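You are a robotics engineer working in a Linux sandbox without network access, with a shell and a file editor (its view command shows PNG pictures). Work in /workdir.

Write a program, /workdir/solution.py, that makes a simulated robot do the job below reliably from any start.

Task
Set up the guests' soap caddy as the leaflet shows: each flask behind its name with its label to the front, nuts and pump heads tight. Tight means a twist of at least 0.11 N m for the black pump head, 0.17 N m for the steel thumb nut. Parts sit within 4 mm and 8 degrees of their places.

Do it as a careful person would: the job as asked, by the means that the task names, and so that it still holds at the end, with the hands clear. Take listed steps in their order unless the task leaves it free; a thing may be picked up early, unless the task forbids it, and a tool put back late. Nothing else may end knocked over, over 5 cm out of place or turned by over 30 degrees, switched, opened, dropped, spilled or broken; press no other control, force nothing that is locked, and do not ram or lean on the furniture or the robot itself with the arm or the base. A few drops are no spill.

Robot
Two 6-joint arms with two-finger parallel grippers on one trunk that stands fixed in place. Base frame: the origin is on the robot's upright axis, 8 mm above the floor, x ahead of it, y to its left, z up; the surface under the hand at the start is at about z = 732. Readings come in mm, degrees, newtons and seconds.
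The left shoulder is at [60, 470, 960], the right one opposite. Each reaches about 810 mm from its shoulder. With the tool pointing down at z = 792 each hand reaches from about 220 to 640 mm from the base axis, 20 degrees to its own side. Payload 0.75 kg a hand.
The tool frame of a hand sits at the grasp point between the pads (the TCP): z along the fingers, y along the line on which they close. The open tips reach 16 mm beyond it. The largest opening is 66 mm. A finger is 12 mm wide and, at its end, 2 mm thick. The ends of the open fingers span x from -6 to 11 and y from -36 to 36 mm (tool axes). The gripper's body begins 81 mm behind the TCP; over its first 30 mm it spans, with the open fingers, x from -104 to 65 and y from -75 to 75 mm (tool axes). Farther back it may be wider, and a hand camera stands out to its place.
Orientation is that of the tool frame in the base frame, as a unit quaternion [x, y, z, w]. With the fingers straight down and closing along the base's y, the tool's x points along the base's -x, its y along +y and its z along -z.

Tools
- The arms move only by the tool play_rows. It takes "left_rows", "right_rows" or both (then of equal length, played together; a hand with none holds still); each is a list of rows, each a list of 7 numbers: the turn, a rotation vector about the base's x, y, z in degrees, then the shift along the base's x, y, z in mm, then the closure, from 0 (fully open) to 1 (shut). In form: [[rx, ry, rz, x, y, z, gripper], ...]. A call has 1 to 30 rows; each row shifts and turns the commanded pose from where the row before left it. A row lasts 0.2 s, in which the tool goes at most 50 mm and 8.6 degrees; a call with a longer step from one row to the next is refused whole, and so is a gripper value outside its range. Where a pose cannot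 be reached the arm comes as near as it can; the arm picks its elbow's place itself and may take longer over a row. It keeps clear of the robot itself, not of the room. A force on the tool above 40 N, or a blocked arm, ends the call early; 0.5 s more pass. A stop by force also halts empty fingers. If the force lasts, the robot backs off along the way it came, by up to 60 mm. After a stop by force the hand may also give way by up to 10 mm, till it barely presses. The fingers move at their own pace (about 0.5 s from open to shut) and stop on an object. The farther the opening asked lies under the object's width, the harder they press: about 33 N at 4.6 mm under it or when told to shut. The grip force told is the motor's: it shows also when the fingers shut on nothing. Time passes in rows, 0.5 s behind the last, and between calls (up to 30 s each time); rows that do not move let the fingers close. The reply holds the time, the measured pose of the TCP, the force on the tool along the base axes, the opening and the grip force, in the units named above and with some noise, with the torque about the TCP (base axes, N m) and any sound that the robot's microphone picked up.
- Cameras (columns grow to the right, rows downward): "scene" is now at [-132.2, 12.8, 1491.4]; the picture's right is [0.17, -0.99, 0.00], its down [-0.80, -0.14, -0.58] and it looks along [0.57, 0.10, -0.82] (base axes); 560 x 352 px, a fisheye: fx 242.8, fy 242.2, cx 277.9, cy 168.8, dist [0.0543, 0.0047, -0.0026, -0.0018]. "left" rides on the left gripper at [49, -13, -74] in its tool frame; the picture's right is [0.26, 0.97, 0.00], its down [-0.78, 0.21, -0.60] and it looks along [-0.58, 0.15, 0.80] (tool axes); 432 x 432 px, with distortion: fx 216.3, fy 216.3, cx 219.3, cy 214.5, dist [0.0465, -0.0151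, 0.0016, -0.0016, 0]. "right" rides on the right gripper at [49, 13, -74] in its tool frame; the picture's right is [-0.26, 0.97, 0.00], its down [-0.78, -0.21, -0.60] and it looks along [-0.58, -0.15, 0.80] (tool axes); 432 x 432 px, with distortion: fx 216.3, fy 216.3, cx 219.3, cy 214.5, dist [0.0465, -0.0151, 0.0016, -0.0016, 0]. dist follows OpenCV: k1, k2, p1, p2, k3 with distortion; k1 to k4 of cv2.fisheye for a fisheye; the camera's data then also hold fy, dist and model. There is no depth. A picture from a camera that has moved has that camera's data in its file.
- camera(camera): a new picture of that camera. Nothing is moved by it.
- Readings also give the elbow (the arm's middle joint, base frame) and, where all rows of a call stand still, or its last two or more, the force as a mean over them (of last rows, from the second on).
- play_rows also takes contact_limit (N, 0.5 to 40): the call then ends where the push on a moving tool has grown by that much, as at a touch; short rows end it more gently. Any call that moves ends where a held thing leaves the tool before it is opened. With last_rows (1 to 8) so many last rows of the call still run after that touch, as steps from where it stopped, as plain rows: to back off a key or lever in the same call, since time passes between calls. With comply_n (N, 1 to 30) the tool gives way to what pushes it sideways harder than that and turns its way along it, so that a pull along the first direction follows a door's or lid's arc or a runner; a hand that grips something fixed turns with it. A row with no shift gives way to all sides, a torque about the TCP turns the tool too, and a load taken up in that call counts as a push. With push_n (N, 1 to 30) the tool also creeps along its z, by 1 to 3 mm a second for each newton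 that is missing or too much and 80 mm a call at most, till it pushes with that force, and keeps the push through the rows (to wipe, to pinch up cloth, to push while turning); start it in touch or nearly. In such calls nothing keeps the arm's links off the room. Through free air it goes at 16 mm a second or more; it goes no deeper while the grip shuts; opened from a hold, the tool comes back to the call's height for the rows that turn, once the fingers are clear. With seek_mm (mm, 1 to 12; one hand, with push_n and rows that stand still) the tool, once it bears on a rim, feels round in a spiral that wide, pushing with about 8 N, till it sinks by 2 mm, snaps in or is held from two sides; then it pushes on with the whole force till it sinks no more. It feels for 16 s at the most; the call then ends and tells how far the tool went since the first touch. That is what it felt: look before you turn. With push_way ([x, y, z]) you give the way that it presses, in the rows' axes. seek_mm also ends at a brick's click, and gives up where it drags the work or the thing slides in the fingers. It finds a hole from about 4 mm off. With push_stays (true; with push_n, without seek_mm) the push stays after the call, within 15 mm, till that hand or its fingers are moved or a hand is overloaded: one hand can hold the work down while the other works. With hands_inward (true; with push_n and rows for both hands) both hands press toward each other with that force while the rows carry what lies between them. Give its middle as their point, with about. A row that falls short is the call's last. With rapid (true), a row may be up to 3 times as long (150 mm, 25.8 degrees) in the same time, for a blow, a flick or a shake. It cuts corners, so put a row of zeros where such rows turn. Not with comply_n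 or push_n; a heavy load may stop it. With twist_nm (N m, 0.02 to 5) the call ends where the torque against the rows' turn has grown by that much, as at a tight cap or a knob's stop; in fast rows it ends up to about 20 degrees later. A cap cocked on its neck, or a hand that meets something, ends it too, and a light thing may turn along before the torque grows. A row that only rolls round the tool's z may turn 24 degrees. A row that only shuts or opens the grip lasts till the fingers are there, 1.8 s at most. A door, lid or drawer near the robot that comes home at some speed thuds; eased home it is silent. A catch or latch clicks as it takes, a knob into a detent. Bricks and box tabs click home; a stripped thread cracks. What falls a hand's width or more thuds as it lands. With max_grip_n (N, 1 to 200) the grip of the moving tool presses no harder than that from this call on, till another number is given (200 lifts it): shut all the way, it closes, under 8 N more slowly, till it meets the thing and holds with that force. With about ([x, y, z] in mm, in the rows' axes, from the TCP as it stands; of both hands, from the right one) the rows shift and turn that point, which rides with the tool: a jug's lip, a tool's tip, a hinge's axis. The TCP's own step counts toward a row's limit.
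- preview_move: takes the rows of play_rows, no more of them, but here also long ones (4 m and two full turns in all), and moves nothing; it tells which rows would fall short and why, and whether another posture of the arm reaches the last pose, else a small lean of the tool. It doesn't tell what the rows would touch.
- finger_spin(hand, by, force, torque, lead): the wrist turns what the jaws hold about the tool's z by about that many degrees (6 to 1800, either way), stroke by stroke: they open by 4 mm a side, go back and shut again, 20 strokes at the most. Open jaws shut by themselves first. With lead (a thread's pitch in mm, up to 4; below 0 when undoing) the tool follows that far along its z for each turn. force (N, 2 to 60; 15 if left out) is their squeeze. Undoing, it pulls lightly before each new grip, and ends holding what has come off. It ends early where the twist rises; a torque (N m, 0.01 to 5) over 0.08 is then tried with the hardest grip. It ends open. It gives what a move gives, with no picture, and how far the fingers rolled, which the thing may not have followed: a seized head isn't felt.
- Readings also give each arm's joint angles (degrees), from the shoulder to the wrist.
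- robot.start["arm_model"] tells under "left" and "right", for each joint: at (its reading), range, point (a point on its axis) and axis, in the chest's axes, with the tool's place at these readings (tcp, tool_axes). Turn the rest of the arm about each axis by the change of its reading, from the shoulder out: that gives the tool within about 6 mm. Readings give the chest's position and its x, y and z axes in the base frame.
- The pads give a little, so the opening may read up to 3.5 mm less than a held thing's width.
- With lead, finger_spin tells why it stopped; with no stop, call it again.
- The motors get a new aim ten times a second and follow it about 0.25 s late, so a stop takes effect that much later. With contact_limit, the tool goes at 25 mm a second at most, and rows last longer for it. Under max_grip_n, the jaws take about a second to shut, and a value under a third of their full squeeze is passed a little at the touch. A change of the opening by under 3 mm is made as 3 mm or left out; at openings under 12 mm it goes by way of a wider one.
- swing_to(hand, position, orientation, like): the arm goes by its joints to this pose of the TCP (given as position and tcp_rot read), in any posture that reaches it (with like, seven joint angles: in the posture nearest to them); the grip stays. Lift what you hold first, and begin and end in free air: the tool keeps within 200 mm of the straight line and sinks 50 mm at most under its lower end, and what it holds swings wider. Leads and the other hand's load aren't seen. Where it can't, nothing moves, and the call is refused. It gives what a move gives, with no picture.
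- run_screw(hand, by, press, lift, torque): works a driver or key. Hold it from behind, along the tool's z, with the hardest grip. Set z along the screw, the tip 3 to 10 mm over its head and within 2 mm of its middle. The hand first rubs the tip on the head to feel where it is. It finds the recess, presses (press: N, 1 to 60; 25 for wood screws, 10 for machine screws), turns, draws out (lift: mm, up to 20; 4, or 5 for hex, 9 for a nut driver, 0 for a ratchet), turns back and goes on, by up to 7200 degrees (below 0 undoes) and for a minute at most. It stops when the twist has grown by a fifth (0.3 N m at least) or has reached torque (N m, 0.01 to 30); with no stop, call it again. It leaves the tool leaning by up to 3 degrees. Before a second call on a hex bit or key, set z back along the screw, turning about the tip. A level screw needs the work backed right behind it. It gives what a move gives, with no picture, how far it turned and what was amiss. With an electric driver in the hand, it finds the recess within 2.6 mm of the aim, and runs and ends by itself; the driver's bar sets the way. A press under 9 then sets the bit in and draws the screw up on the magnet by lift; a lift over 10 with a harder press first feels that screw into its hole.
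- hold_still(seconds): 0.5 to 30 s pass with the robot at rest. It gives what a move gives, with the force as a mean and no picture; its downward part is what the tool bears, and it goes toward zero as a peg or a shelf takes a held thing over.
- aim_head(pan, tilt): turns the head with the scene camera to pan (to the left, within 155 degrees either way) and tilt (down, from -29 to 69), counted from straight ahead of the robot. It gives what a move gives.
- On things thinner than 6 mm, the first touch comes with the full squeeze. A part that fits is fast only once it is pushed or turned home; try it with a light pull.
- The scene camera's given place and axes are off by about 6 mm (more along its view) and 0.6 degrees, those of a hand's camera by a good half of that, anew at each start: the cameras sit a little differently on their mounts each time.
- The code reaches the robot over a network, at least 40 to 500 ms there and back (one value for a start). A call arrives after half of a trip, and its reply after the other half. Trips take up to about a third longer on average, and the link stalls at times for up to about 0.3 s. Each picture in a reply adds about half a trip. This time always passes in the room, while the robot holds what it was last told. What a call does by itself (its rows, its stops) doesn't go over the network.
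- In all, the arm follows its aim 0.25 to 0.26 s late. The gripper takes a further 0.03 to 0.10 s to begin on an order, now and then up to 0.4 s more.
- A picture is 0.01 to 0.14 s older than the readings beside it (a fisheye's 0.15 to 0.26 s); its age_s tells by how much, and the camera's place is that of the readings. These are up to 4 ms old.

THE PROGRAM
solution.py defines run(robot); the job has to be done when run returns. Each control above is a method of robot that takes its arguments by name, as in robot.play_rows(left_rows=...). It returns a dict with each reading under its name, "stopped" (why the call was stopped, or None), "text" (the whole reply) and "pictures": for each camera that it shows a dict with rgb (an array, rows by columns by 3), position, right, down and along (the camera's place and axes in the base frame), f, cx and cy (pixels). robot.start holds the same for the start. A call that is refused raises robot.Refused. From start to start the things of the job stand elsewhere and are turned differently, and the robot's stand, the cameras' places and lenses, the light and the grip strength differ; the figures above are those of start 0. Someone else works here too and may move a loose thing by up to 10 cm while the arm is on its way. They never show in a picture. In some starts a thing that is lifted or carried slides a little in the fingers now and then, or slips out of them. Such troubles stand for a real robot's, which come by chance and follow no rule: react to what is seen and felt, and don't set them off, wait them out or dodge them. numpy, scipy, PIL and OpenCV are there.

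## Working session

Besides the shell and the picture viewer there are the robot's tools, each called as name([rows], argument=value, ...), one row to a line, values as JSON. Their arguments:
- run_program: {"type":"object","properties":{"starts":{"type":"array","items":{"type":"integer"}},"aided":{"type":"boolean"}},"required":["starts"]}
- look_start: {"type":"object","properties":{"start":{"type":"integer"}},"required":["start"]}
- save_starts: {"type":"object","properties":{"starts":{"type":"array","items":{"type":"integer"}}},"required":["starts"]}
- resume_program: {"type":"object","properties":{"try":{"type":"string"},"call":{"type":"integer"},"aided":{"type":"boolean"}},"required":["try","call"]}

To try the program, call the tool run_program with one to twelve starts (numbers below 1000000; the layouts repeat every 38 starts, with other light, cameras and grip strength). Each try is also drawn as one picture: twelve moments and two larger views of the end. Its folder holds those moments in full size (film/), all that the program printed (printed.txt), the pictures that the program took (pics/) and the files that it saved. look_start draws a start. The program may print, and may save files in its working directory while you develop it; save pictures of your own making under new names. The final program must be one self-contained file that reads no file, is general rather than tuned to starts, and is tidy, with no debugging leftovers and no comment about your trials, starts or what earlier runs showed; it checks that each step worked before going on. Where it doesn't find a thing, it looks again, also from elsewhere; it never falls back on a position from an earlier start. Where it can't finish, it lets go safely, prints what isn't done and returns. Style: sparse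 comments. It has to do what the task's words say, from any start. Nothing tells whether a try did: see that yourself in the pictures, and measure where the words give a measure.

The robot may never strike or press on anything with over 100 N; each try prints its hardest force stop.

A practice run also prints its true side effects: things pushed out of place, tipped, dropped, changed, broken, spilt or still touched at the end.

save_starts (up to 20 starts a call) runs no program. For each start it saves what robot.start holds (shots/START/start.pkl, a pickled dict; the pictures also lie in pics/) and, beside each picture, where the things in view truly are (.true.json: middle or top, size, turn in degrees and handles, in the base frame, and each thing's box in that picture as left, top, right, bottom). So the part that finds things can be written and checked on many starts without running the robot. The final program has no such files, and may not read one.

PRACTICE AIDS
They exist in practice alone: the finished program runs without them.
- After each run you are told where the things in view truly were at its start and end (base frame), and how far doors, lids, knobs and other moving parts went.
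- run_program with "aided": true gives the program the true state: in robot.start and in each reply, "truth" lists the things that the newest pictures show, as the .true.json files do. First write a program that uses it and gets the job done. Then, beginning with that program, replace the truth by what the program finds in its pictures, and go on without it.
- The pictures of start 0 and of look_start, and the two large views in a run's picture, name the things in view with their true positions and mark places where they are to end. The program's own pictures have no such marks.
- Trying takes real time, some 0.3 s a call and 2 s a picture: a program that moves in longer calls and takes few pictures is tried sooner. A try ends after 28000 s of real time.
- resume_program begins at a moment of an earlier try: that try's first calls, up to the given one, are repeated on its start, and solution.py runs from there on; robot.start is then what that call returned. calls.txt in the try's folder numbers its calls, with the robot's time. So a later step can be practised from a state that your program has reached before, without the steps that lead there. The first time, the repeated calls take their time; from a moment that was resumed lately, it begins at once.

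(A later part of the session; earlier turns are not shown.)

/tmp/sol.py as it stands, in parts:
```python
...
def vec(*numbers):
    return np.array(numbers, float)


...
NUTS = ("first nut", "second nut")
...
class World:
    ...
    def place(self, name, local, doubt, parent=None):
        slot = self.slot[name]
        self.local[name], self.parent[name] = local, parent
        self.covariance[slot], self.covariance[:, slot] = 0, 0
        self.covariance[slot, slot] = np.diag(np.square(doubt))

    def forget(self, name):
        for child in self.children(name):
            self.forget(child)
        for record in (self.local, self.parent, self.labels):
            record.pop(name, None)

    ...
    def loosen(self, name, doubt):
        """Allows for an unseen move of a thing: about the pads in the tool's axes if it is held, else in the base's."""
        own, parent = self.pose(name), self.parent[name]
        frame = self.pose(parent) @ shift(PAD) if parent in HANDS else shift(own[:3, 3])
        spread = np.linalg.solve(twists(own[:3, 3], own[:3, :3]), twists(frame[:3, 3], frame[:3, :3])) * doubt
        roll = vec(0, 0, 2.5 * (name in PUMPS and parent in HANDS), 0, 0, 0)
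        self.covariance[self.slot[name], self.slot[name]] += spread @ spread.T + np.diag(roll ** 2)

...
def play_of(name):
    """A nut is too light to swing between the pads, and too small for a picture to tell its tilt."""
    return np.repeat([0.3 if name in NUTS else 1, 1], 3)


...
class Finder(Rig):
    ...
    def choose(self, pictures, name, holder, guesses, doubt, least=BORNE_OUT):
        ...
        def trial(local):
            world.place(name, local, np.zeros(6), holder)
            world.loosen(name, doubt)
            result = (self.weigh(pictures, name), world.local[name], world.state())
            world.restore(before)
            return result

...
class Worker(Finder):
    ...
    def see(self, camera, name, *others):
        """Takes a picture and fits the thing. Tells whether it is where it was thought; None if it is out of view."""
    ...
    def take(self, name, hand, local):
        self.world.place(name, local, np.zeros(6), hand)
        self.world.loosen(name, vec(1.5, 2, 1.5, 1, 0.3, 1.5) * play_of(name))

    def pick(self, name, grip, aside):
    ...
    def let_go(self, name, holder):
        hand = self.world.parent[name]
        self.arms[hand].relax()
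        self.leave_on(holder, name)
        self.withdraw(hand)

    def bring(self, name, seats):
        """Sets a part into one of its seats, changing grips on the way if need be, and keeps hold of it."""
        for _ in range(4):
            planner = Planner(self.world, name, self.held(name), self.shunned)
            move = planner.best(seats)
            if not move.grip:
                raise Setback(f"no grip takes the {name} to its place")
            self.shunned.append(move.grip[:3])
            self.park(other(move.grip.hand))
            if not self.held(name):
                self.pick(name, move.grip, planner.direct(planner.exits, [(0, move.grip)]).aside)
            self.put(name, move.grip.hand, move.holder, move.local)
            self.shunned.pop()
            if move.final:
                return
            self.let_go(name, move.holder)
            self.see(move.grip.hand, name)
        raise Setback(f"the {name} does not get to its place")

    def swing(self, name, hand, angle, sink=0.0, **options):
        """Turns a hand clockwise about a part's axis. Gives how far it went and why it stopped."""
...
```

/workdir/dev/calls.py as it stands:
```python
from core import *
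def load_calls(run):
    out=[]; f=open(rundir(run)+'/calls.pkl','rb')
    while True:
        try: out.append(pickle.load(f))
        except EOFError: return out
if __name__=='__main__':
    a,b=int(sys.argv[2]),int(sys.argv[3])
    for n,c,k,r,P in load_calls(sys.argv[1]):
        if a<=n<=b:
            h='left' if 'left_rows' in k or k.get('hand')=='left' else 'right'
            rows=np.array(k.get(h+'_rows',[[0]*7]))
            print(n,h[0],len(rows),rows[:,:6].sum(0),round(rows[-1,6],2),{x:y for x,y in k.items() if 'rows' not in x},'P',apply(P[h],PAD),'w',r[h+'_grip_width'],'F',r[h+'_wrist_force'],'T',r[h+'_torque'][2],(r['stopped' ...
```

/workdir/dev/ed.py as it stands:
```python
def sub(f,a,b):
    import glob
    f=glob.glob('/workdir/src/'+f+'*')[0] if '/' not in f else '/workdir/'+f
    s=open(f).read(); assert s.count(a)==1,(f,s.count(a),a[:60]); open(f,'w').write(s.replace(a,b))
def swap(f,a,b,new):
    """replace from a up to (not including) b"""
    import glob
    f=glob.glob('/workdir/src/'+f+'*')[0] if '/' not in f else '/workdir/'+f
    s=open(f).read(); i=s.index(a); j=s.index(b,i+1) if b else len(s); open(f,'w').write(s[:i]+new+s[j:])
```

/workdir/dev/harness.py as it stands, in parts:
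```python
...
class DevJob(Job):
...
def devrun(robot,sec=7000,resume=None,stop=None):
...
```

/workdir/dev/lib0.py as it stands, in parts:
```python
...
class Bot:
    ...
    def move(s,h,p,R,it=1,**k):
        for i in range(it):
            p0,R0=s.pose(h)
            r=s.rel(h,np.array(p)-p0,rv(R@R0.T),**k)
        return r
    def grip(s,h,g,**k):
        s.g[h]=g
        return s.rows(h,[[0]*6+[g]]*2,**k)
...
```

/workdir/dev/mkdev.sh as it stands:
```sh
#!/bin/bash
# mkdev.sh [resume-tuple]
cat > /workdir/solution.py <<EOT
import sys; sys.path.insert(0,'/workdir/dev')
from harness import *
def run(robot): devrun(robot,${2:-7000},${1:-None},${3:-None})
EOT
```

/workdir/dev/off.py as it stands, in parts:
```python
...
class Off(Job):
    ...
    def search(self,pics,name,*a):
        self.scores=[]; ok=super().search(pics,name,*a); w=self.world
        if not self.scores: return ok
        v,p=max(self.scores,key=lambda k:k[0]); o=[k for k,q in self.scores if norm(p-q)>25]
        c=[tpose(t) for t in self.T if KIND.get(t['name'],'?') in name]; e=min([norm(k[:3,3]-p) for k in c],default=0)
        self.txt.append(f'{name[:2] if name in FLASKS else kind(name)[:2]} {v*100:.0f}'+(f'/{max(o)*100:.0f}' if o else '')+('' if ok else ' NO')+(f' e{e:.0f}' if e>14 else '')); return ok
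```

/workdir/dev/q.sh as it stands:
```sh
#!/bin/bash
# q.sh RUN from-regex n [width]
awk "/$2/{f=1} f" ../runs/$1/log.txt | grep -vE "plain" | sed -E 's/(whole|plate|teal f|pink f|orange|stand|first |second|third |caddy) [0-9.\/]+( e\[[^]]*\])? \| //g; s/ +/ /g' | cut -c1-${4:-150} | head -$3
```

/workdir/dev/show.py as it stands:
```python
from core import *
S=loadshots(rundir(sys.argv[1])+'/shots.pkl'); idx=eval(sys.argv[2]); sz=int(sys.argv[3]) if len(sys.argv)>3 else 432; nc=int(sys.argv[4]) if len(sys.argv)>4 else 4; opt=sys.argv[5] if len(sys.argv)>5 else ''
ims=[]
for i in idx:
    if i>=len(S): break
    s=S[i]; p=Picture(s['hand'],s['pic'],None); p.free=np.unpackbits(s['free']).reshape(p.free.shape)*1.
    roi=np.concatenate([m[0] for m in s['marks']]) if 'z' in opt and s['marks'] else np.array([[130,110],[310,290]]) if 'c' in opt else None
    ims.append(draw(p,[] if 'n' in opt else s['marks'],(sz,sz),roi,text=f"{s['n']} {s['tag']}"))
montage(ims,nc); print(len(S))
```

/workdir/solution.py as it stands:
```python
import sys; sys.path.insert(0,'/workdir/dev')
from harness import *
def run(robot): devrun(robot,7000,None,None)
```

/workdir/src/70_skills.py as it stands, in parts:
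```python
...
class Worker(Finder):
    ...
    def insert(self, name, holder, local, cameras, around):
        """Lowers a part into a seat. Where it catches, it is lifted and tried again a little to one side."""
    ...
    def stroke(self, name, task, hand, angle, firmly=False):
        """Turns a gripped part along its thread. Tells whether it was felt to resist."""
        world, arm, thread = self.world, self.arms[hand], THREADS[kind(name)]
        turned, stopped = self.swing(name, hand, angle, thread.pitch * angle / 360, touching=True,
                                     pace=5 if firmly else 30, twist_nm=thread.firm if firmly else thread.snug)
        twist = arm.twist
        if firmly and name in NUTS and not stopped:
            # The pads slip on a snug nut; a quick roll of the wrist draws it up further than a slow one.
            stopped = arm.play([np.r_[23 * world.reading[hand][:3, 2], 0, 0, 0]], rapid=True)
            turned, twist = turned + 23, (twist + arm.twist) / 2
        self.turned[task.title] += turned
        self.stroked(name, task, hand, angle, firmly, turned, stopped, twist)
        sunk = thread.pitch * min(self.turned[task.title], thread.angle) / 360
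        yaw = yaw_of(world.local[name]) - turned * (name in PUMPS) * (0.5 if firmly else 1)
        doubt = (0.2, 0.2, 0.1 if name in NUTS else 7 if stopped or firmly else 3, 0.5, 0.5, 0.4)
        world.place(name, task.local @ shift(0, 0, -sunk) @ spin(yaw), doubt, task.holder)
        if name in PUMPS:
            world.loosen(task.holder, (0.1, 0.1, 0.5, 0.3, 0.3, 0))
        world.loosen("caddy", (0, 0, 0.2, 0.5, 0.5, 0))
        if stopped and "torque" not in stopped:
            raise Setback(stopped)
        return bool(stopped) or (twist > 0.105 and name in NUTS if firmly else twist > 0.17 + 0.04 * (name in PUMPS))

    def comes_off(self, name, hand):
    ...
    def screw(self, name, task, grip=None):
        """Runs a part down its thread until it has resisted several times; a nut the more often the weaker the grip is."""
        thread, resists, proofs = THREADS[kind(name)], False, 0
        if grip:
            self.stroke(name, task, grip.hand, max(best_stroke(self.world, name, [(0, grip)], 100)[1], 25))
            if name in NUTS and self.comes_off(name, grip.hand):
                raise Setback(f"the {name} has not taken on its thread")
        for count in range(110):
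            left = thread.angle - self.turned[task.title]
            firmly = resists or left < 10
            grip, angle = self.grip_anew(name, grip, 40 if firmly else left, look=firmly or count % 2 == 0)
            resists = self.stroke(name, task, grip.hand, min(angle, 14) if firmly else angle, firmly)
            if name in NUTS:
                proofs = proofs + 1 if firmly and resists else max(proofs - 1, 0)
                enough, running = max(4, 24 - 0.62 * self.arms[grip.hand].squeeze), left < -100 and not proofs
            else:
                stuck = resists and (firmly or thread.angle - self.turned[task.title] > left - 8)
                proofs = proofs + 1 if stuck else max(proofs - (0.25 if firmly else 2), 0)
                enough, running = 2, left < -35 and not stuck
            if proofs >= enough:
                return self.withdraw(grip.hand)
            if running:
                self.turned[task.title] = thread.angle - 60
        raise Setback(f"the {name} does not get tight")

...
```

```bash
cd /workdir/dev; cat t27.py; cat t28.py; timeout 300 python3 t27.py nut 071 | cut -c1-220 | tail -24; sed -n '246,489p' ../runs/071_start463/log.txt | grep -E "stroke|==|Setback|choose|lowered|pulled" | sed -E 's/ +/ /g; s/stroke first nut//' | cut -c1-130 | awk '(NR>26 && NR<45)'
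```

```text
import glob,re,sys
for f in sorted(sum((glob.glob(f'/workdir/runs/{p}*/log.txt') for p in sys.argv[2:]),[])):
    cur=None; out={}
    for l in open(f):
        m=re.search(r'stroke (\w+) '+sys.argv[1]+r' (\w+) w[\d.]+ +(FIRM)? *(-?\d+)/(\d+) sum (\d+) +(STOP)? *Tz (-?[\d.]+) g(\d+) y\[(-?\d+)?',l)
        if m and int(m[6])>(600 if sys.argv[1]=='pump' else 2050): out.setdefault(m[1],[m[2]+' g'+m[9]]).append(('F' if m[3] else 's')+('!' if m[7] else str(round(float(m[8])*100)))+f':{m[10]}')
    for k,v in out.items(): print(f.split('/')[3][9:],' '.join(v[:16]),len(v)-1 if len(v)>16 else '')
import glob,re,sys
R=[]
for f in sorted(sum((glob.glob(f'/workdir/runs/{p}*/log.txt') for p in sys.argv[1:]),[])):
    out={}
    for l in open(f):
        m=re.search(r'stroke (\w+) nut (\w+) w[\d.]+ +(FIRM)? *(-?\d+)/(\d+) sum (\d+) +(STOP)? *Tz (-?[\d.]+) g(\d+) y\[(-?\d+)',l)
        if m: out.setdefault(m[1],[]).append(m)
    for k,v in out.items():
        y0=int(v[0][10])-int(v[0][4]); w=lambda m:(int(m[10])-y0+180)%360-180
        if len(v)>6: R.append((int(v[-1][9]),f.split('/')[3][9:],v[-1][2],' '.join(('F' if m[3] else 's')+('!' if m[7] else str(round(float(m[8])*100)))+f':{w(m)}' for m in v if int(m[6])>2100)))
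for r in sorted(R): print(*r)
452 l0 g34 s!:-155 F20:-143 F!:-143 F!:-142 F!:-142 
452 r0 g33 s!:-121 F26:-105 F!:-105 F20:-104 F!:-104 
453 l30 g33 s21:-180 F!:-171 F18:-170 F23:-169 F24:-168 
453 r10 g33 s17:-149 s!:-147 F!:-140 F21:-139 F21:-138 F21:-137 
454 l0 g32 s22:63 F!:65 F!:66 F!:66 F22:67 F22:68 
454 r20 g32 s!:16 F!:18 F29:25 F20:25 F17:26 F20:27 
455 r38 g30 s16:-26 s9:33 s!:34 F!:34 F!:35 F!:35 F24:36 F15:36 F!:37 
455 r0 g30 s!:98 F22:114 F23:114 F22:115 F!:115 F!:116 F25:116 
457 l30 g28 s9:-49 s!:22 F22:23 F22:24 F20:24 F21:25 F15:25 F21:27 F20:27 
457 r0 g28 s!:-156 F21:-151 F21:-150 F18:-150 F18:-149 F18:-148 F18:-147 F21:-147 F18:-146 
458 l0 g26 s!:54 F16:60 F17:60 F18:61 F17:62 F19:61 F18:62 F17:62 F18:63 F17:63 
458 l20 g26 s9:-28 s16:20 F14:22 F20:23 F14:23 F14:24 F12:24 F18:27 F16:28 F11:28 F17:28 
459 l0 g30 s!:83 F22:91 F22:92 F23:93 F21:94 F19:94 F20:94 
459 l30 g30 s14:-105 s!:-47 F11:-43 F11:-41 F16:-40 F7:-40 F!:-39 F!:-39 F!:-39 F15:-38 
460 l0 g33 s!:107 F17:111 F20:111 F18:112 F17:113 
460 r10 g33 s6:-149 s!:-48 F27:-40 F21:-36 F20:-35 F21:-34 
461 l38 g33 s12:-37 s!:40 F21:45 F23:45 F22:45 F21:46 
461 r0 g33 s!:68 F18:79 F16:80 F16:81 F18:81 F21:81 F19:82 
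462 l20 g33 s6:-122 s11:-12 s!:-11 F21:-5 F21:-4 F18:-3 F17:-2 
462 r30 g34 s13:106 s!:106 F20:110 F18:115 F20:116 F15:116 
463 l0 g24 s14:0 F15:6 F12:6 F11:6 F13:7 F10:7 F15:8 F12:8 F14:9 F14:9 F12:9 F14:9 F11:9 
463 l38 g24 s10:-15 s28:65 F14:67 F12:67 F12:68 F12:67 F14:68 F13:68 F10:68 F7:69 F10:69 F14:69 F8:70 F13:70 F8:70 65
 [718]  l38 w22.8 82/82 sum 1720 Tz 0.20 g24 y[-25] F [-12. 7. 1.] pad [-0.1 1.4 15.4]
 [729]  l30 w23.2 FIRM 37/14 sum 1757 Tz 0.04 g24 y[8] F [ 5. -4. -0.] pad [ 0.7 0.6 16.3]
 [739]  l38 w22.8 83/82 sum 1839 Tz 0.10 g24 y[94] F [-18. 12. 0.] pad [-1.4 2.5 14.2]
 [746]  l38 w22.8 82/82 sum 1922 Tz 0.13 g24 y[178] F [-17. 12. 4.] pad [-2.9 2.7 16.8]
 [751]  l38 w23.2 83/82 sum 2005 Tz 0.12 g24 y[-97] F [-12. 8. 1.] pad [-1.2 1.5 14.5]
 [756]  l38 w22.8 83/82 sum 2087 Tz 0.10 g24 y[-15] F [-15. 10. 0.] pad [-1.4 2.6 15.2]
 [760]  l38 w22.8 82/82 sum 2169 Tz 0.28 g24 y[65] F [-13. 8. -1.] pad [-1.9 1.2 15.3]
 [775]  l30 w23.2 FIRM 37/14 sum 2206 Tz 0.14 g24 y[67] F [ 5. -5. -4.] pad [-1.7 -0.3 14.9]
 [784]  l30 w23.6 FIRM 36/14 sum 2242 Tz 0.12 g24 y[67] F [-2. 0. -4.] pad [-2. -0.8 15. ]
Setback at the right thumb nut: the hand does not get to the first nut
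 [829]  l30 w23.6 FIRM 36/14 sum 2279 Tz 0.12 g24 y[68] F [ 12. -10. 0.] pad [-0.4 -0. 15.3]
 [836]  l30 w23.6 FIRM 37/14 sum 2315 Tz 0.12 g24 y[67] F [-2. 2. -0.] pad [-1.9 -1.3 14.2]
 [844]  l30 w23.6 FIRM 36/14 sum 2351 Tz 0.14 g24 y[68] F [-2. 0. -3.] pad [-3.1 -1.1 13.5]
 [851]  l30 w23.2 FIRM 36/14 sum 2388 Tz 0.13 g23 y[68] F [ 6. -8. 1.] pad [-1.3 -0.8 16.3]
 [862]  l30 w23.6 FIRM 37/14 sum 2424 Tz 0.10 g24 y[68] F [-0. -1. -3.] pad [-0.9 -0.5 14.1]
 [870]  l30 w22.8 FIRM 37/14 sum 2461 Tz 0.07 g23 y[69] F [-10. 7. -2.] pad [-1.9 -1.2 18.9]
 [880]  l30 w23.2 FIRM 36/14 sum 2497 Tz 0.10 g24 y[69] F [-3. 2. -6.] pad [-1.1 -0.4 15.9]
 [888]  l30 w23.6 FIRM 36/14 sum 2534 Tz 0.14 g23 y[69] F [-2. 2. -0.] pad [-0.5 -0. 15.8]
```

```bash
cd /workdir/dev; timeout 300 python3 t28.py 071 070 067 | cut -c1-170 | awk 'NR<=16 || NR%6==0'; cat > t44.py <<'EOF'
import glob,re,sys,numpy as np
free=[];snug={}
for f in sorted(sum((glob.glob(f'/workdir/runs/{p}*/log.txt') for p in sys.argv[1:]),[])):
    last={}
    for l in open(f):
        m=re.search(r'stroke (\w+) nut (\w+) w[\d.]+ +(FIRM)? *(-?\d+)/(\d+) sum (\d+) +(STOP)? *Tz (-?[\d.]+) g(\d+) y\[(-?\d+)',l)
        if m:
            y=int(m[10])
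            if m[3] and m[1] in last and not m[7]:
                d=(y-last[m[1]]+180)%360-180
                if d>22: free.append(round(float(m[8])*100))
                elif d<5: snug.setdefault(int(m[9]),[]).append(float(m[8]))
            last[m[1]]=y
print(sorted(free))
for g in sorted(snug): print(g,len(snug[g]),np.percentile(snug[g],[2,10,50,90]).round(2))
EOF
python3 t44.py 06 07
```

```text
21 448 l10 s9:-15 s!:1 F11:5 F8:7 F13:8 F12:8 F6:8 F14:9 F12:9 F10:9 F15:9 F8:10 F14:10 F14:10 F7:10 F15:10 F11:11 F14:11 F11:11 F14:11 F15:11 F!:11 F7:12 F20:12 F10:12 F
22 448 r0 s10:-2 F11:3 F15:4 F10:3 F12:4 F11:8 F15:8 F16:9 F11:9 F14:9 F11:9 F13:10 F14:9 F11:9 F10:11 F11:11 F10:11 F15:11 F10:11 F14:11
22 449 r0 s!:-2 F12:1 F12:1 F20:2 F15:3 F12:3 F14:3 F10:3 F11:5 F10:5 F12:5 F17:5 F6:6 F11:6 F21:6 F12:7 F11:7 F12:7
24 463 l0 s14:0 F15:6 F12:6 F11:6 F13:7 F10:7 F15:8 F12:8 F14:9 F14:9 F12:9 F14:9 F11:9
24 463 l30 s28:2 F14:4 F12:4 F12:5 F12:4 F14:5 F13:5 F10:5 F7:6 F10:6 F14:6 F8:7 F13:7 F8:7 F11:7 F12:8 F10:8 F5:8 F17:9 F12:9 F11:9 F10:10 F!:10 F13:10 F12:10 F7:10 F8:1
26 458 l0 s!:0 F16:6 F17:6 F18:7 F17:8 F19:7 F18:8 F17:8 F18:9 F17:9
26 458 l10 s9:-45 s16:3 F14:5 F20:6 F14:6 F14:7 F12:7 F18:10 F16:11 F11:11 F17:11
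28 442 r0 s!:-2 F20:6 F17:8 F18:9 F17:9 F19:10 F20:10 F17:11
28 457 l20 s9:-64 s!:7 F22:8 F22:9 F20:9 F21:10 F15:10 F21:12 F20:12
28 457 r0 s!:5 F21:10 F21:11 F18:11 F18:12 F18:13 F18:14 F21:14 F18:15
29 442 r20 s!:-5 F20:5 F22:6 F18:7 F21:8 F17:8 F17:9 F17:10
29 455 r30 s9:5 s!:6 F!:6 F!:7 F!:7 F24:8 F15:8 F!:9
30 455 r0 s!:-15 F22:1 F23:1 F22:2 F!:2 F!:3 F25:3
30 459 l0 s!:-2 F22:6 F22:7 F23:8 F21:9 F19:9 F20:9
30 459 l20 s14:-46 s!:12 F11:16 F11:18 F16:19 F7:19 F!:20 F!:20 F!:20 F15:21
31 439 l20 s10:-65 s15:-2 F21:10 F18:11 F19:12 F26:12 F18:13
32 440 l0 s!:0 F32:7 F24:8 F!:9 F!:9
32 454 r10 s!:-13 F!:-11 F29:-4 F20:-4 F17:-3 F20:-2
33 443 r10 s12:-12 s!:1 F15:9 F17:10 F15:10 F19:10
33 447 r20 s!:0 F20:5 F13:5 F18:7 F24:8
33 461 l20 s!:7 F21:12 F23:12 F22:12 F21:13
[1, 1, 3, 3, 3, 4, 4, 4, 4, 4, 4, 4, 4, 5, 5, 5, 6, 7, 8, 8, 9, 9, 10]
0 1 [0.07 0.07 0.07 0.07]
2 1 [0.05 0.05 0.05 0.05]
20 7 [0.07 0.09 0.11 0.14]
21 71 [0.06 0.08 0.13 0.16]
22 36 [0.07 0.1  0.13 0.18]
23 22 [0.05 0.07 0.14 0.16]
24 88 [0.07 0.09 0.12 0.18]
25 3 [0.11 0.11 0.12 0.14]
26 16 [0.11 0.14 0.17 0.18]
27 14 [0.13 0.16 0.21 0.23]
28 26 [0.16 0.16 0.18 0.22]
29 8 [0.17 0.17 0.18 0.21]
30 16 [0.08 0.11 0.2  0.24]
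31 6 [0.18 0.18 0.21 0.24]
32 44 [0.16 0.17 0.21 0.24]
33 161 [0.12 0.16 0.21 0.24]
34 4 [0.17 0.17 0.2  0.28]
```

```bash
cd /workdir/dev; cat > e1.py <<'EOF'
from ed import *
sub('70','''        return bool(stopped) or (twist > 0.105 and name in NUTS if firmly else twist > 0.17 + 0.04 * (name in PUMPS))
''','''        if firmly:
            return bool(stopped) or name in NUTS and twist > np.clip(0.0037 * arm.squeeze, 0.08, 0.105)
        return bool(stopped) or twist > (0.17 if name in NUTS else 0.21)
''')
sub('70','max(4, 24 - 0.62 * self.arms[grip.hand].squeeze)','max(4, 42 - 1.2 * self.arms[grip.hand].squeeze)')
EOF
python3 e1.py; ./mkdev.sh "('071_start451',278)" 3000 "'pull'"; cat ../solution.py
```

```text
import sys; sys.path.insert(0,'/workdir/dev')
from harness import *
def run(robot): devrun(robot,3000,('071_start451',278),'pull')
```

resume_program(try="071_start451", call=278, aided=true)

```text
start 451: the program ran to its end; ended at 667 s after 93 calls; force stops 0; side effects: none; picture: runs/072_start451/film.png
truly, at the start (base frame, mm): black bottle caddy middle [392.0, -10.0, 812.0], turned -91.0 degrees; steel drip dish middle [519.0, 20.0, 746.0], turned -114.0 degrees; teal shampoo flask middle [356.0, 336.0, 810.0], turned 30.0 degrees; pink conditioner flask middle [419.0, 459.0, 810.0], turned -35.0 degrees; orange shower gel flask middle [428.0, 178.0, 810.0], turned -104.0 degrees; silver lock plate middle [247.0, -15.0, 756.0], turned -75.0 degrees; steel thumb nut middle [435.0, -186.0, 747.0], turned 129.0 degrees; steel thumb nut middle [355.0, -300.0, 747.0], turned -11.0 degrees; black pump head middle [423.0, -274.0, 828.0], turned -82.0 degrees; black pump head middle [432.0, -335.0, 828.0], turned -82.0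 degrees; black pump head middle [441.0, -397.0, 828.0], turned -82.0 degrees; grey plate rest middle [247.0, -15.0, 746.0], turned -75.0 degrees; grey drying stand middle [439.0, -334.0, 796.0], turned -82.0 degrees
truly, at the end (base frame, mm): black bottle caddy middle [390.0, -8.0, 812.0], turned -90.0 degrees; steel drip dish middle [358.0, -9.0, 756.0], turned -90.0 degrees; teal shampoo flask middle [415.0, 53.0, 820.0], turned -90.0 degrees; pink conditioner flask middle [416.0, -9.0, 820.0], turned -90.0 degrees; orange shower gel flask middle [416.0, -70.0, 820.0], turned -90.0 degrees; silver lock plate middle [416.0, -9.0, 873.0], turned -90.0 degrees; steel thumb nut middle [426.0, -184.0, 749.0], turned 115.0 degrees; steel thumb nut middle [414.0, 104.0, 889.0], turned 176.0 degrees; black pump head middle [423.0, -274.0, 828.0], turned -82.0 degrees; black pump head middle [432.0, -335.0, 828.0], turned -82.0 degrees; black pump head middle [441.0, -397.0, 828.0], turned -82.0 degrees; grey drying stand middle [439.0, -334.0, 796.0], turned -82.0 degrees; soap caddy leaflet middle [631.0, 362.0, 872.0], turned -97.0 degrees

pecks 1 moves 1 cpu 13 di te pi or lo
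```

```bash
cd /workdir/dev; cat > ../solution.py <<'EOF'
import sys; sys.path.insert(0,'/workdir/dev')
from harness import *
_r=DevJob.restore
def r(self,*a):
    _r(self,*a); self.done['left thumb nut']='first nut'
DevJob.restore=r
def run(robot): devrun(robot,3000,('071_start451',278),'pull')
EOF
```

```text
(no output)
```

resume_program(try="071_start451", call=278, aided=true)

```text
start 451: the program ran to its end; ended at 1043 s after 273 calls; force stops 0; side effects: none; picture: runs/073_start451/film.png
truly, at the start (base frame, mm): black bottle caddy middle [392.0, -10.0, 812.0], turned -91.0 degrees; steel drip dish middle [519.0, 20.0, 746.0], turned -114.0 degrees; teal shampoo flask middle [356.0, 336.0, 810.0], turned 30.0 degrees; pink conditioner flask middle [419.0, 459.0, 810.0], turned -35.0 degrees; orange shower gel flask middle [428.0, 178.0, 810.0], turned -104.0 degrees; silver lock plate middle [247.0, -15.0, 756.0], turned -75.0 degrees; steel thumb nut middle [435.0, -186.0, 747.0], turned 129.0 degrees; steel thumb nut middle [355.0, -300.0, 747.0], turned -11.0 degrees; black pump head middle [423.0, -274.0, 828.0], turned -82.0 degrees; black pump head middle [432.0, -335.0, 828.0], turned -82.0 degrees; black pump head middle [441.0, -397.0, 828.0], turned -82.0 degrees; grey plate rest middle [247.0, -15.0, 746.0], turned -75.0 degrees; grey drying stand middle [439.0, -334.0, 796.0], turned -82.0 degrees
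truly, at the end (base frame, mm): black bottle caddy middle [393.0, -9.0, 812.0], turned -92.0 degrees; steel drip dish middle [362.0, -9.0, 756.0], turned -91.0 degrees; teal shampoo flask middle [420.0, 52.0, 820.0], turned -92.0 degrees; pink conditioner flask middle [419.0, -10.0, 820.0], turned -92.0 degrees; orange shower gel flask middle [417.0, -72.0, 820.0], turned -92.0 degrees; silver lock plate middle [419.0, -10.0, 873.0], turned -92.0 degrees; steel thumb nut middle [415.0, -121.0, 889.0], turned 160.0 degrees; steel thumb nut middle [355.0, -300.0, 747.0], turned -11.0 degrees; black pump head middle [423.0, -274.0, 828.0], turned -82.0 degrees; black pump head middle [432.0, -335.0, 828.0], turned -82.0 degrees; black pump head middle [441.0, -397.0, 828.0], turned -82.0 degrees; grey drying stand middle [439.0, -334.0, 796.0], turned -82.0 degrees
306 !! [335] stopped in row 5 (right hand): the held thing left the tool; the commanded pose i
306 right thumb nut: stopped in row 5 (right hand): the held thing left the tool; the commande
363 right thumb nut: the grip missed the second nut
pecks 3 moves 5 cpu 59 di te pi or lo nu[-0.8  0.6  5. ]/0
```

```bash
cd /workdir/dev; ./q.sh 073_start451 'CHECKPOINT' 60 200
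```

```text
** CHECKPOINT 278 t 496.1 cpu 1 recover
 choose second nut caddy [-0.11] False
 choose second nut caddy [-0.1] False
 choose second nut table [0.28, 0.15, 0.08, 0.03, 0.04, 0.07, -0.02, 0.03, 0.07, 0.1, 0.02, 0.14, 0.22, 0.28, 0.33, 0.3, 0.23, 0.15, 0.32, 0.3] True [ 434.6 -177. 740.5] e[45.1 8.6 7. -0.5]
** CHECKPOINT 306 t 543.8 cpu 9 recovered
#11 [309] right stand 0.62/397/2.0 e[-179.8 4.7 9.2 -3.2]
#12 [312] right stand 0.57/554/3.0 e[-179.8 4.9 9.2 -3.1]
#13 [315] right stand 0.78/219/2.4 e[-179.8 3.5 11.9 -3. ]
#14 [319] left stand 0.65/278/3.4 e[-179.9 3. 11.7 -3.1]
 choose second nut caddy [-0.07] False
 choose second nut caddy [-0.12] False
 choose second nut table [-0.03, -0.02, 0.01, -0.02, -0.05, -0.03, -0.04, -0.0, -0.04, -0.01, -0.13, -0.03, 0.1, 0.17, 0.12, 0.1, 0.08, -0.09, 0.16] True [ 435.2 -178.1 740.6] e[37.2 9.2 5.9 -0.4]
== [319] second nut right lean 10 w23 to caddy cost 2.2 [112. 25.2 143. ] 0 True
#15 [323] right second 0.65/369/5.1 e[40.8 5.7 7.8 -0.5]
#16 [326] right second 0.67/376/2.5 e[43.1 4.5 8.3 -0.5]
#17 [328] right second 0.63/406/3.6 e[46. 5.6 9.3 -0.6]
#18 [334] right second 0.52/280/3.9 e[58.8 9.2 11. -1.8]
!! [335] play_rows stopped in row 5 (right hand): the held thing left the tool; the commanded pose is now the measured one []
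Setback at the right thumb nut: stopped in row 5 (right hand): the held thing left the tool; the commanded pose is now the measured one
** CHECKPOINT 335 t 615.7 cpu 16 recover
 choose second nut caddy [-0.05] False
 choose second nut caddy [-0.04] False
 choose second nut table [0.29, 0.29, 0.11, 0.14, 0.12, 0.04, 0.06, 0.12, 0.15, 0.16, 0.13, 0.19, 0.23, 0.26, 0.27, 0.24, 0.16, 0.11, 0.28, 0.3] True [ 438.5 -157.4 735.5] e[ 13. 83.5 142.6 -3.5]
** CHECKPOINT 363 t 664.5 cpu 24 recovered
#30 [366] right stand 0.67/278/3.3 e[-179.7 5.4 8.1 -3. ]
#31 [370] left stand 0.63/226/0.9 e[-179.8 5.3 8.3 -3. ]
#32 [374] right stand 0.82/145/0.7 e[-179.8 2.5 12. -3. ]
#33 [377] right stand 0.64/533/4.3 e[-179.6 4.1 11.7 -2.9]
 choose second nut caddy [-0.02] False
 choose second nut caddy [-0.04] False
 choose second nut table [0.09, 0.2, 0.03, 0.03, -0.02, 0.02, 0.01, 0.0, -0.01, -0.02, -0.01, 0.02, 0.02, 0.0, 0.03, 0.06, 0.03, 0.02, 0.2] True [ 438.9 -159. 751.7] e[ -0. 83.9 141. 12.7]
== [377] second nut right lean 160 w23 to table cost 19.8 [ 330. -200. 16.] 135 False
#34 [380] right second 0.71/136/2.0 e[ -0. 84.9 140. 12.7]
#35 [381] right second 0.72/141/1.2 e[ -0. 85. 140. 12.8]
#36 [384] right second 0.74/248/2.6 e[ -0. 84.7 139.8 12.9]
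#37 [392] right second 0.67/266/1.9 e[-0.1 3.1 8.5 14.8]
#38 [395] right second 0.66/264/0.6 e[ 0.4 3.7 11.1 15.9]
#39 [397] right second 0.61/266/1.2 e[-0.4 3.6 10.4 16.9]
 step [ 0.1 -0. 1.9 -11.6]
 step [ 0.1 0. -0.9 -8.3]
 step [ 0.1 0.6 0.2 -6.5]
 step [ 0.1 0.5 0.3 -3.8]
 step [ 0.1 0.2 0.3 -3.7]
 [402] lowered second nut [ 0.5 -0.3 -0.1 -0.2 -0.3 3.7] [-2.8, -0.4, 10.2] 22.8
#40 [406] right second 0.76/159/3.9 e[-1.6 3. 11.7 17.9]
== [406] second nut right lean -135 w23 to table cost 11.5 [ 290. -150. 11.5] 27 False
#41 [409] right second 0.54/330/2.5 e[-0.9 -4.6 19.2 16.9]
#42 [411] right second 0.50/320/3.4 e[-0.6 -2.6 16.4 15.8]
#43 [414] right second 0.53/390/3.2 e[-0.4 -3. 18.2 15.3]
Setback at the right thumb nut: the grip missed the second nut
** CHECKPOINT 417 t 786.3 cpu 41 recover
** CHECKPOINT 445 t 836.5 cpu 44 recovered
#55 [449] left stand 0.56/496/2.2 e[-179.8 5.2 9.2 -3. ]
#56 [453] right stand 0.64/552/3.1 e[-179.9 4.9 9.8 -3. ]
#57 [456] right stand 0.66/361/3.6 e[-179.8 5.2 9.9 -3. ]
#58 [459] right stand 0.75/394/4.5 e[-179.8 5.4 10.1 -3. ]
 choose second nut caddy [-0.09] False
 choose second nut caddy [-0.1] False
 choose second nut table [0.01, 0.13, 0.01, -0.02, -0.07, -0.07, -0.08, -0.05, -0.05, -0.01, -0.05, 0.03, 0.05, -0.0, -0.04, 0.03, -0.01, -0.01, 0.13] True [ 343.3 -213. 751.6] e[-0. 4.3 9. 12.6]
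== [459] second nut right lean -135 w23 to table cost 18.3 [ 290. -310. 11.5] -90 False
```

```bash
cd /workdir/dev; timeout 200 python3 show.py 073_start451 "[15,17,18,36,37,39,41,43]" 400 4 z; python3 calls.py 073_start451 329 335 | cut -c1-200; python3 calls.py 073_start451 414 418 | cut -c1-200; ./q.sh 073_start451 '== .459' 60 200 | grep -v step
```

```text
81
329 r 3 [  0.2   0.    2.9  17.1  -0.6 -12.9] 0.44 {} P [ 421.4 -173.8  750.3] w 37.1 F [-3.7, -5.3, 3.2] T -0.12 
330 r 3 [0.4 0.  0.2 0.9 0.8 0. ] 0.44 {} P [ 423.3 -171.9  750.8] w 37.1 F [-3.0, -3.8, 4.0] T -0.08 
331 r 3 [-0.7  0.3  0.3 -2.   0.3 -1.1] 0.44 {} P [ 422.5 -173.4  748.5] w 37.1 F [-2.1, -3.2, 3.4] T -0.03 
332 r 3 [0. 0. 0. 0. 0. 0.] 1.0 {} P [ 422.8 -172.7  748.9] w 22.8 F [-2.5, -3.0, 3.3] T -0.1 
333 r 9 [ 1.4 -1.2 -0.2  2.3  2.  44.8] 1.0 {} P [ 423.6 -169.8  778.5] w 22.8 F [3.4, 4.6, -6.8] T -0.05 
335 r 30 [-35.1  71.1  45.5  -8.4   7.5 124. ] 1.0 {} P [ 349.  -167.   832.3] w 0.0 F [-0.4, -0.8, -0.4] T 0.06 stopped in row 5 (right hand): the held thing left
415 r 4 [  1.1   0.2  -0.9  10.8  -3.7 -17.3] 0.44 {} P [ 323.9 -193.   747.3] w 36.8 F [-2.1, -4.1, 3.4] T -0.17 
416 r 3 [ 0.3 -0.3  0.2 -1.1  2.1  0.1] 0.44 {} P [ 324.3 -191.8  746.9] w 36.8 F [-2.1, -2.8, 3.2] T -0.12 
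417 r 3 [0. 0. 0. 0. 0. 0.] 1.0 {} P [ 324.1 -191.4  747.2] w 0.0 F [-2.1, -4.0, 1.8] T -0.1 
418 l 3 [ 0.1  0.1 -0.   1.7 -0.6 -0.7] 0.0 {} P [ 265.6  409.1 1090. ] w 65.8 F [1.3, -1.5, 1.4] T 0.05 
== [459] second nut right lean -135 w23 to table cost 18.3 [ 290. -310. 11.5] -90 False
#59 [462] right second 0.55/310/3.4 e[-0. 2.5 12.4 12.7]
#60 [465] right second 0.58/333/1.6 e[-0. 1.6 12.8 12.7]
#61 [467] right second 0.49/382/0.6 e[-0. 1.6 12.6 12.7]
#62 [471] right second 0.66/312/2.4 e[-1.6 5.7 12. 12.7]
#63 [474] right second 0.55/237/1.7 e[-68.6 5.6 17.5 4.7]
#64 [477] right second 0.52/232/1.3 e[-69.1 5.8 17.5 4.6]
 [485] lowered second nut [ 0.6 -0.7 -0.1 1.1 0.6 0.2] [-3.3, -1.6, 14.8] 22.8
#65 [489] right second 0.43/238/0.9 e[-68.6 5.9 17.5 3.8]
== [489] second nut right lean 52 w23 to caddy cost 2.9 [112. 25.2 143. ] 90 True
#66 [493] right second 0.53/171/1.0 e[-67.8 5.9 17.5 4.3]
#67 [495] right second 0.53/184/1.0 e[-67.1 5.8 17.1 4.5]
#68 [498] right second 0.53/222/0.4 e[-66.9 5.7 16.9 4.3]
#69 [504] right second 0.82/160/1.8 e[-67.8 6.1 17.7 4. ]
#70 [509] right second 0.58/224/1.3 e[-83.5 6.1 8.8 -4.5]
#71 [510] left second 0.44/75/0.9 e[-83.6 5.7 8.9 -4.4]
#72 [513] right second 0.53/226/0.9 e[-83. 6. 9.6 -4.2]
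#73 [514] left second 0.54/75/1.3 e[-83. 6.1 9.5 -4.2]
#74 [516] right second 0.51/225/0.5 e[-82.9 6.3 9.3 -4. ]
#75 [517] left second 0.54/80/1.2 e[-82.9 6.6 9.2 -4. ]
 [521] lowered second nut [-0.3 -0.3 -0.1 -0.4 -0.3 1.3] [0.4, 0.7, 2.6] 22.8
#76 [523] right second 0.56/226/2.4 e[-90.1 4.2 9.2 -2.9]
#77 [524] left second 0.69/86/1.8 e[-90. 5.4 9.3 -4. ]
 [524] down second nut [-4.5 0. -0.2 0.1 1.3 0.2] [-1.6, 3.4, 7.4] 22.8
 [526] stroke second nut r52 w22.8 45/45 sum 45 Tz 0.17 g28 y[-135] F [-6. -9. 3.] pad [-3. 0.5 13.3]
#78 [528] right second 0.56/231/1.5 e[-45.2 4.2 10.6 -3.5]
 [528] pulled second nut [ 0.7 0.3 -90.3 -110.8 -0.2 13.8] [-4.3, -8.4, 2.4] 22.8
#79 [530] right second 0.58/226/1.7 e[-45.5 3.3 10.3 -3.7]
 [530] pulled second nut [ 1.6 1.2 -90.6 -112.4 0.6 17. ] [1.8, 2.3, -5.3] 22.8
#80 [537] right second 0.61/264/2.1 e[-43.4 3.2 10.4 -3.3]
 [543] stroke second nut r0 w22.8 242/242 sum 287 Tz 0.01 g28 y[108] F [ 6. 4. -0.] pad [ 0.8 -1.2 14. ]
Not done: right thumb nut, pump head on the teal flask, pump head on the pink flask, pump head on the orange flask
** CHECKPOINT 550 t 1042.2 cpu 59 end
```

View /workdir/pics/m.png

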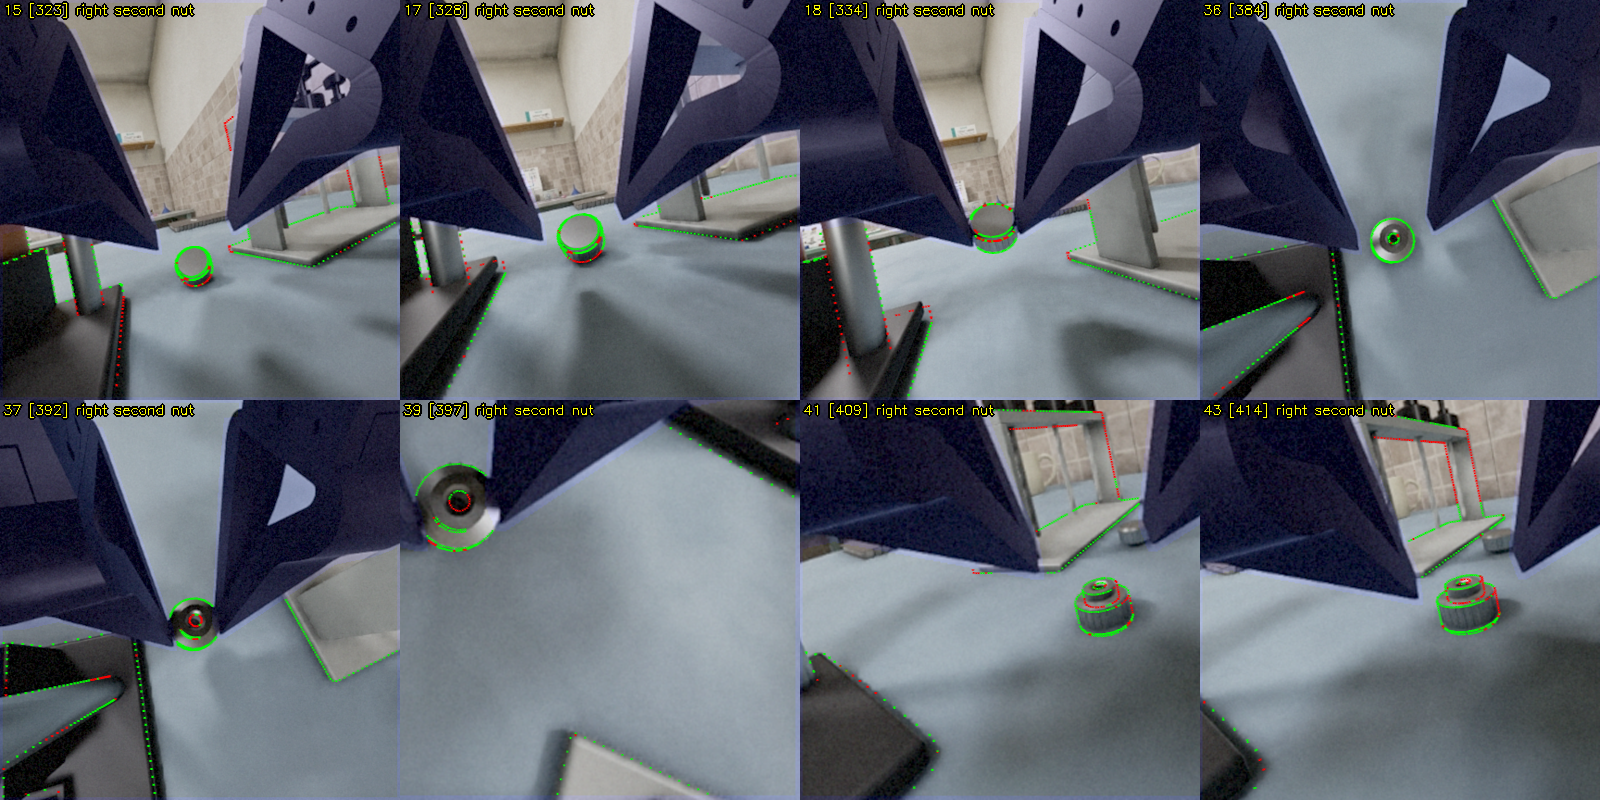

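```bash
cd /workdir/dev; cat > e1.py <<'EOF'
from ed import *
sub('70','''            self.let_go(name, move.holder)
            self.see(move.grip.hand, name)
''','''            self.let_go(name, move.holder)
            if name in NUTS:
                self.world.suppose(name, move.local, (0, 0, 8, 3, 3, 0.1), move.holder)
            self.see(move.grip.hand, name)
''')
sub('40','''    def forget(self, name):''','''    def suppose(self, name, local, doubt, parent):
        """Places a thing, with its doubts along the axes that loosen uses."""
        self.place(name, local, np.zeros(6), parent)
        self.loosen(name, doubt)

    def forget(self, name):''')
sub('60','''            world.place(name, local, np.zeros(6), holder)
            world.loosen(name, doubt)
''','''            world.suppose(name, local, doubt, holder)
''')
sub('70','''        self.world.place(name, local, np.zeros(6), hand)
        self.world.loosen(name, vec(1.5, 2, 1.5, 1, 0.3, 1.5) * play_of(name))
''','''        self.world.suppose(name, local, vec(1.5, 2, 1.5, 1, 0.3, 1.5) * play_of(name), hand)
''')
EOF
python3 e1.py; cat ../src/10_geometry.py; cat build.py; python3 build.py /tmp/sol.py; awk 'length>125' /tmp/sol.py | wc -l;  awk 'length>130' /tmp/sol.py | wc -l; awk 'length>120' /tmp/sol.py | wc -l
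```

```text
"""Sets up the soap caddy: drip dish, flasks, lock plate, thumb nuts, pump heads.

Solid models of the parts are fitted to the edges in the pictures. One Kalman filter holds the
places of the parts and the errors of arms and cameras, and the hands are steered by it.
Lengths are in mm, angles in degrees, poses are 4 x 4 matrices.
"""
import copy
import functools
import itertools
from collections import Counter, namedtuple

import cv2
import numpy as np
from scipy.sparse.csgraph import dijkstra
from scipy.spatial import ConvexHull, cKDTree
from scipy.spatial.transform import Rotation

HANDS = ("left", "right")
RAD = np.pi / 180
BLOCKED = 1e3
norm = np.linalg.norm


# ---------------------------------------------------------------- poses and kinematics

def vec(*numbers):
    return np.array(numbers, float)


UP = vec(0, 0, 1)
DOWNWARD = np.diag([-1.0, 1.0, -1.0, 1.0])


def unit(v):
    return v / (norm(v, axis=-1, keepdims=True) + 1e-12)


def wrap(angle, period=360):
    return (angle + period / 2) % period - period / 2


def shift(*xyz):
    pose = np.eye(4)
    pose[:3, 3] = np.ravel(xyz)
    return pose


def turn(*rotvec):
    pose = np.eye(4)
    pose[:3, :3] = cv2.Rodrigues(np.ravel(rotvec) * RAD)[0]
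    return pose


def spin(angle):
    return turn(0, 0, angle)


def inverse(pose):
    result = np.eye(4)
    result[:3, :3] = pose[:3, :3].T
    result[:3, 3] = -pose[:3, 3] @ pose[:3, :3]
    return result


def apply(pose, points):
    return np.asarray(points) @ pose[:3, :3].T + pose[:3, 3]


def rotvec_of(pose):
    return Rotation.from_matrix(pose[:3, :3]).as_rotvec(degrees=True)


def heading(v):
    return np.arctan2(v[1], v[0]) / RAD


def yaw_of(pose):
    return heading(pose[:3, 0])


def tilt_of(pose):
    return np.arccos(np.clip(pose[2, 2], -1, 1)) / RAD


def nudged(pose, step):
    """The pose turned about its own origin by step[:3] and shifted by step[3:], in outer axes."""
    result = turn(step[:3]) @ pose
    result[:3, 3] = pose[:3, 3] + step[3:]
    return result


def step_between(start, end):
    return np.r_[rotvec_of(end[:3, :3] @ start[:3, :3].T), end[:3, 3] - start[:3, 3]]


def raised(pose, height):
    return shift(0, 0, height) @ pose


def twists(origin, axes=np.eye(3)):
    """Base-frame twists of turns about the axes through the origin and of shifts along them."""
    result = np.zeros((6, 6))
    result[:3, :3] = axes * RAD
    result[3:, :3] = np.cross(origin, axes.T).T * RAD
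    result[3:, 3:] = axes
    return result


SHOULDER = {"left": vec(60, 470, 960), "right": vec(60, -470, 960)}
SIDE = {"left": 1, "right": -1}
UPPER_ARM, FOREARM, FULL_SPAN, HAND_LENGTH, ELBOW_BEND = 305.9, 300.0, 602, 199.7, 11.3
JOINT_LOW, JOINT_HIGH = vec(-150, -95, 32, -165, 15, -167), vec(150, 67, 165, 165, 121, 167)


def joints_for(hand, pose):
    """The six joint angles (signs as on the right arm) for one or many tool poses, or the nearest to them."""
    wrist = pose[..., :3, 3] - pose[..., :3, 2] * HAND_LENGTH - SHOULDER[hand]
    (x, y, z), rows = wrist.T, pose[..., :3, :3].T.swapaxes(0, 1)
    span = np.clip(norm(wrist, axis=-1), 60, UPPER_ARM + FOREARM - 0.1)
    waist, slope = np.arctan2(y, x), np.arctan2(np.hypot(x, y), z)
    upper = slope - np.arccos((UPPER_ARM ** 2 + span ** 2 - FOREARM ** 2) / (2 * UPPER_ARM * span))
    fore = slope + np.arccos((FOREARM ** 2 + span ** 2 - UPPER_ARM ** 2) / (2 * FOREARM * span))
    outward, across = np.cos(waist) * rows[0] + np.sin(waist) * rows[1], np.cos(waist) * rows[1] - np.sin(waist) * rows[0]
    under, along = np.cos(fore) * outward - np.sin(fore) * rows[2], np.sin(fore) * outward + np.cos(fore) * rows[2]
    return np.array([waist, upper - ELBOW_BEND * RAD, fore - upper + ELBOW_BEND * RAD, np.arctan2(across[2], under[2]),
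                     np.arccos(np.clip(along[2], -1, 1)), np.arctan2(along[1], -along[0])]).T / RAD


def arm_frames(hand, q):
    """Frames of the six joints, then the tool's."""
    waist = shift(SHOULDER[hand]) @ spin(q[0])
    upper = waist @ turn(0, q[1] + ELBOW_BEND, 0)
    elbow = upper @ shift(0, 0, UPPER_ARM) @ turn(0, q[2] - ELBOW_BEND, 0)
    fore = elbow @ shift(0, 0, FOREARM) @ spin(q[3])
    wrist = fore @ turn(0, q[4], 0)
    roll = wrist @ spin(q[5])
    return waist, upper, elbow, fore, wrist, roll, roll @ shift(0, 0, HAND_LENGTH)


def joint_twists(frames):
    axes = np.array([frame[:3, k] for frame, k in zip(frames, (2, 1, 1, 2, 1, 2))])
    points = np.array([frame[:3, 3] for frame in frames[:6]])
    return np.hstack([axes, np.cross(points, axes)]).T * RAD
import glob,re,sys
parts=[open(f).read().strip('\n') for f in sorted(glob.glob('/workdir/src/*.py'))]
text='\n\n\n'.join(parts)+'\n'
text=re.sub(r'(?m)^ *self\.(rig\.)?(trace|planned|stroked|tried|finished)\(.*\n','',text)
out=sys.argv[1] if len(sys.argv)>1 else '/workdir/solution.py'
compile(text,out,'exec'); open(out,'w').write(text); print(out,len(text.splitlines()),'lines; longest',max(map(len,text.splitlines())))
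/tmp/sol.py 2291 lines; longest 137
11
2
39
```

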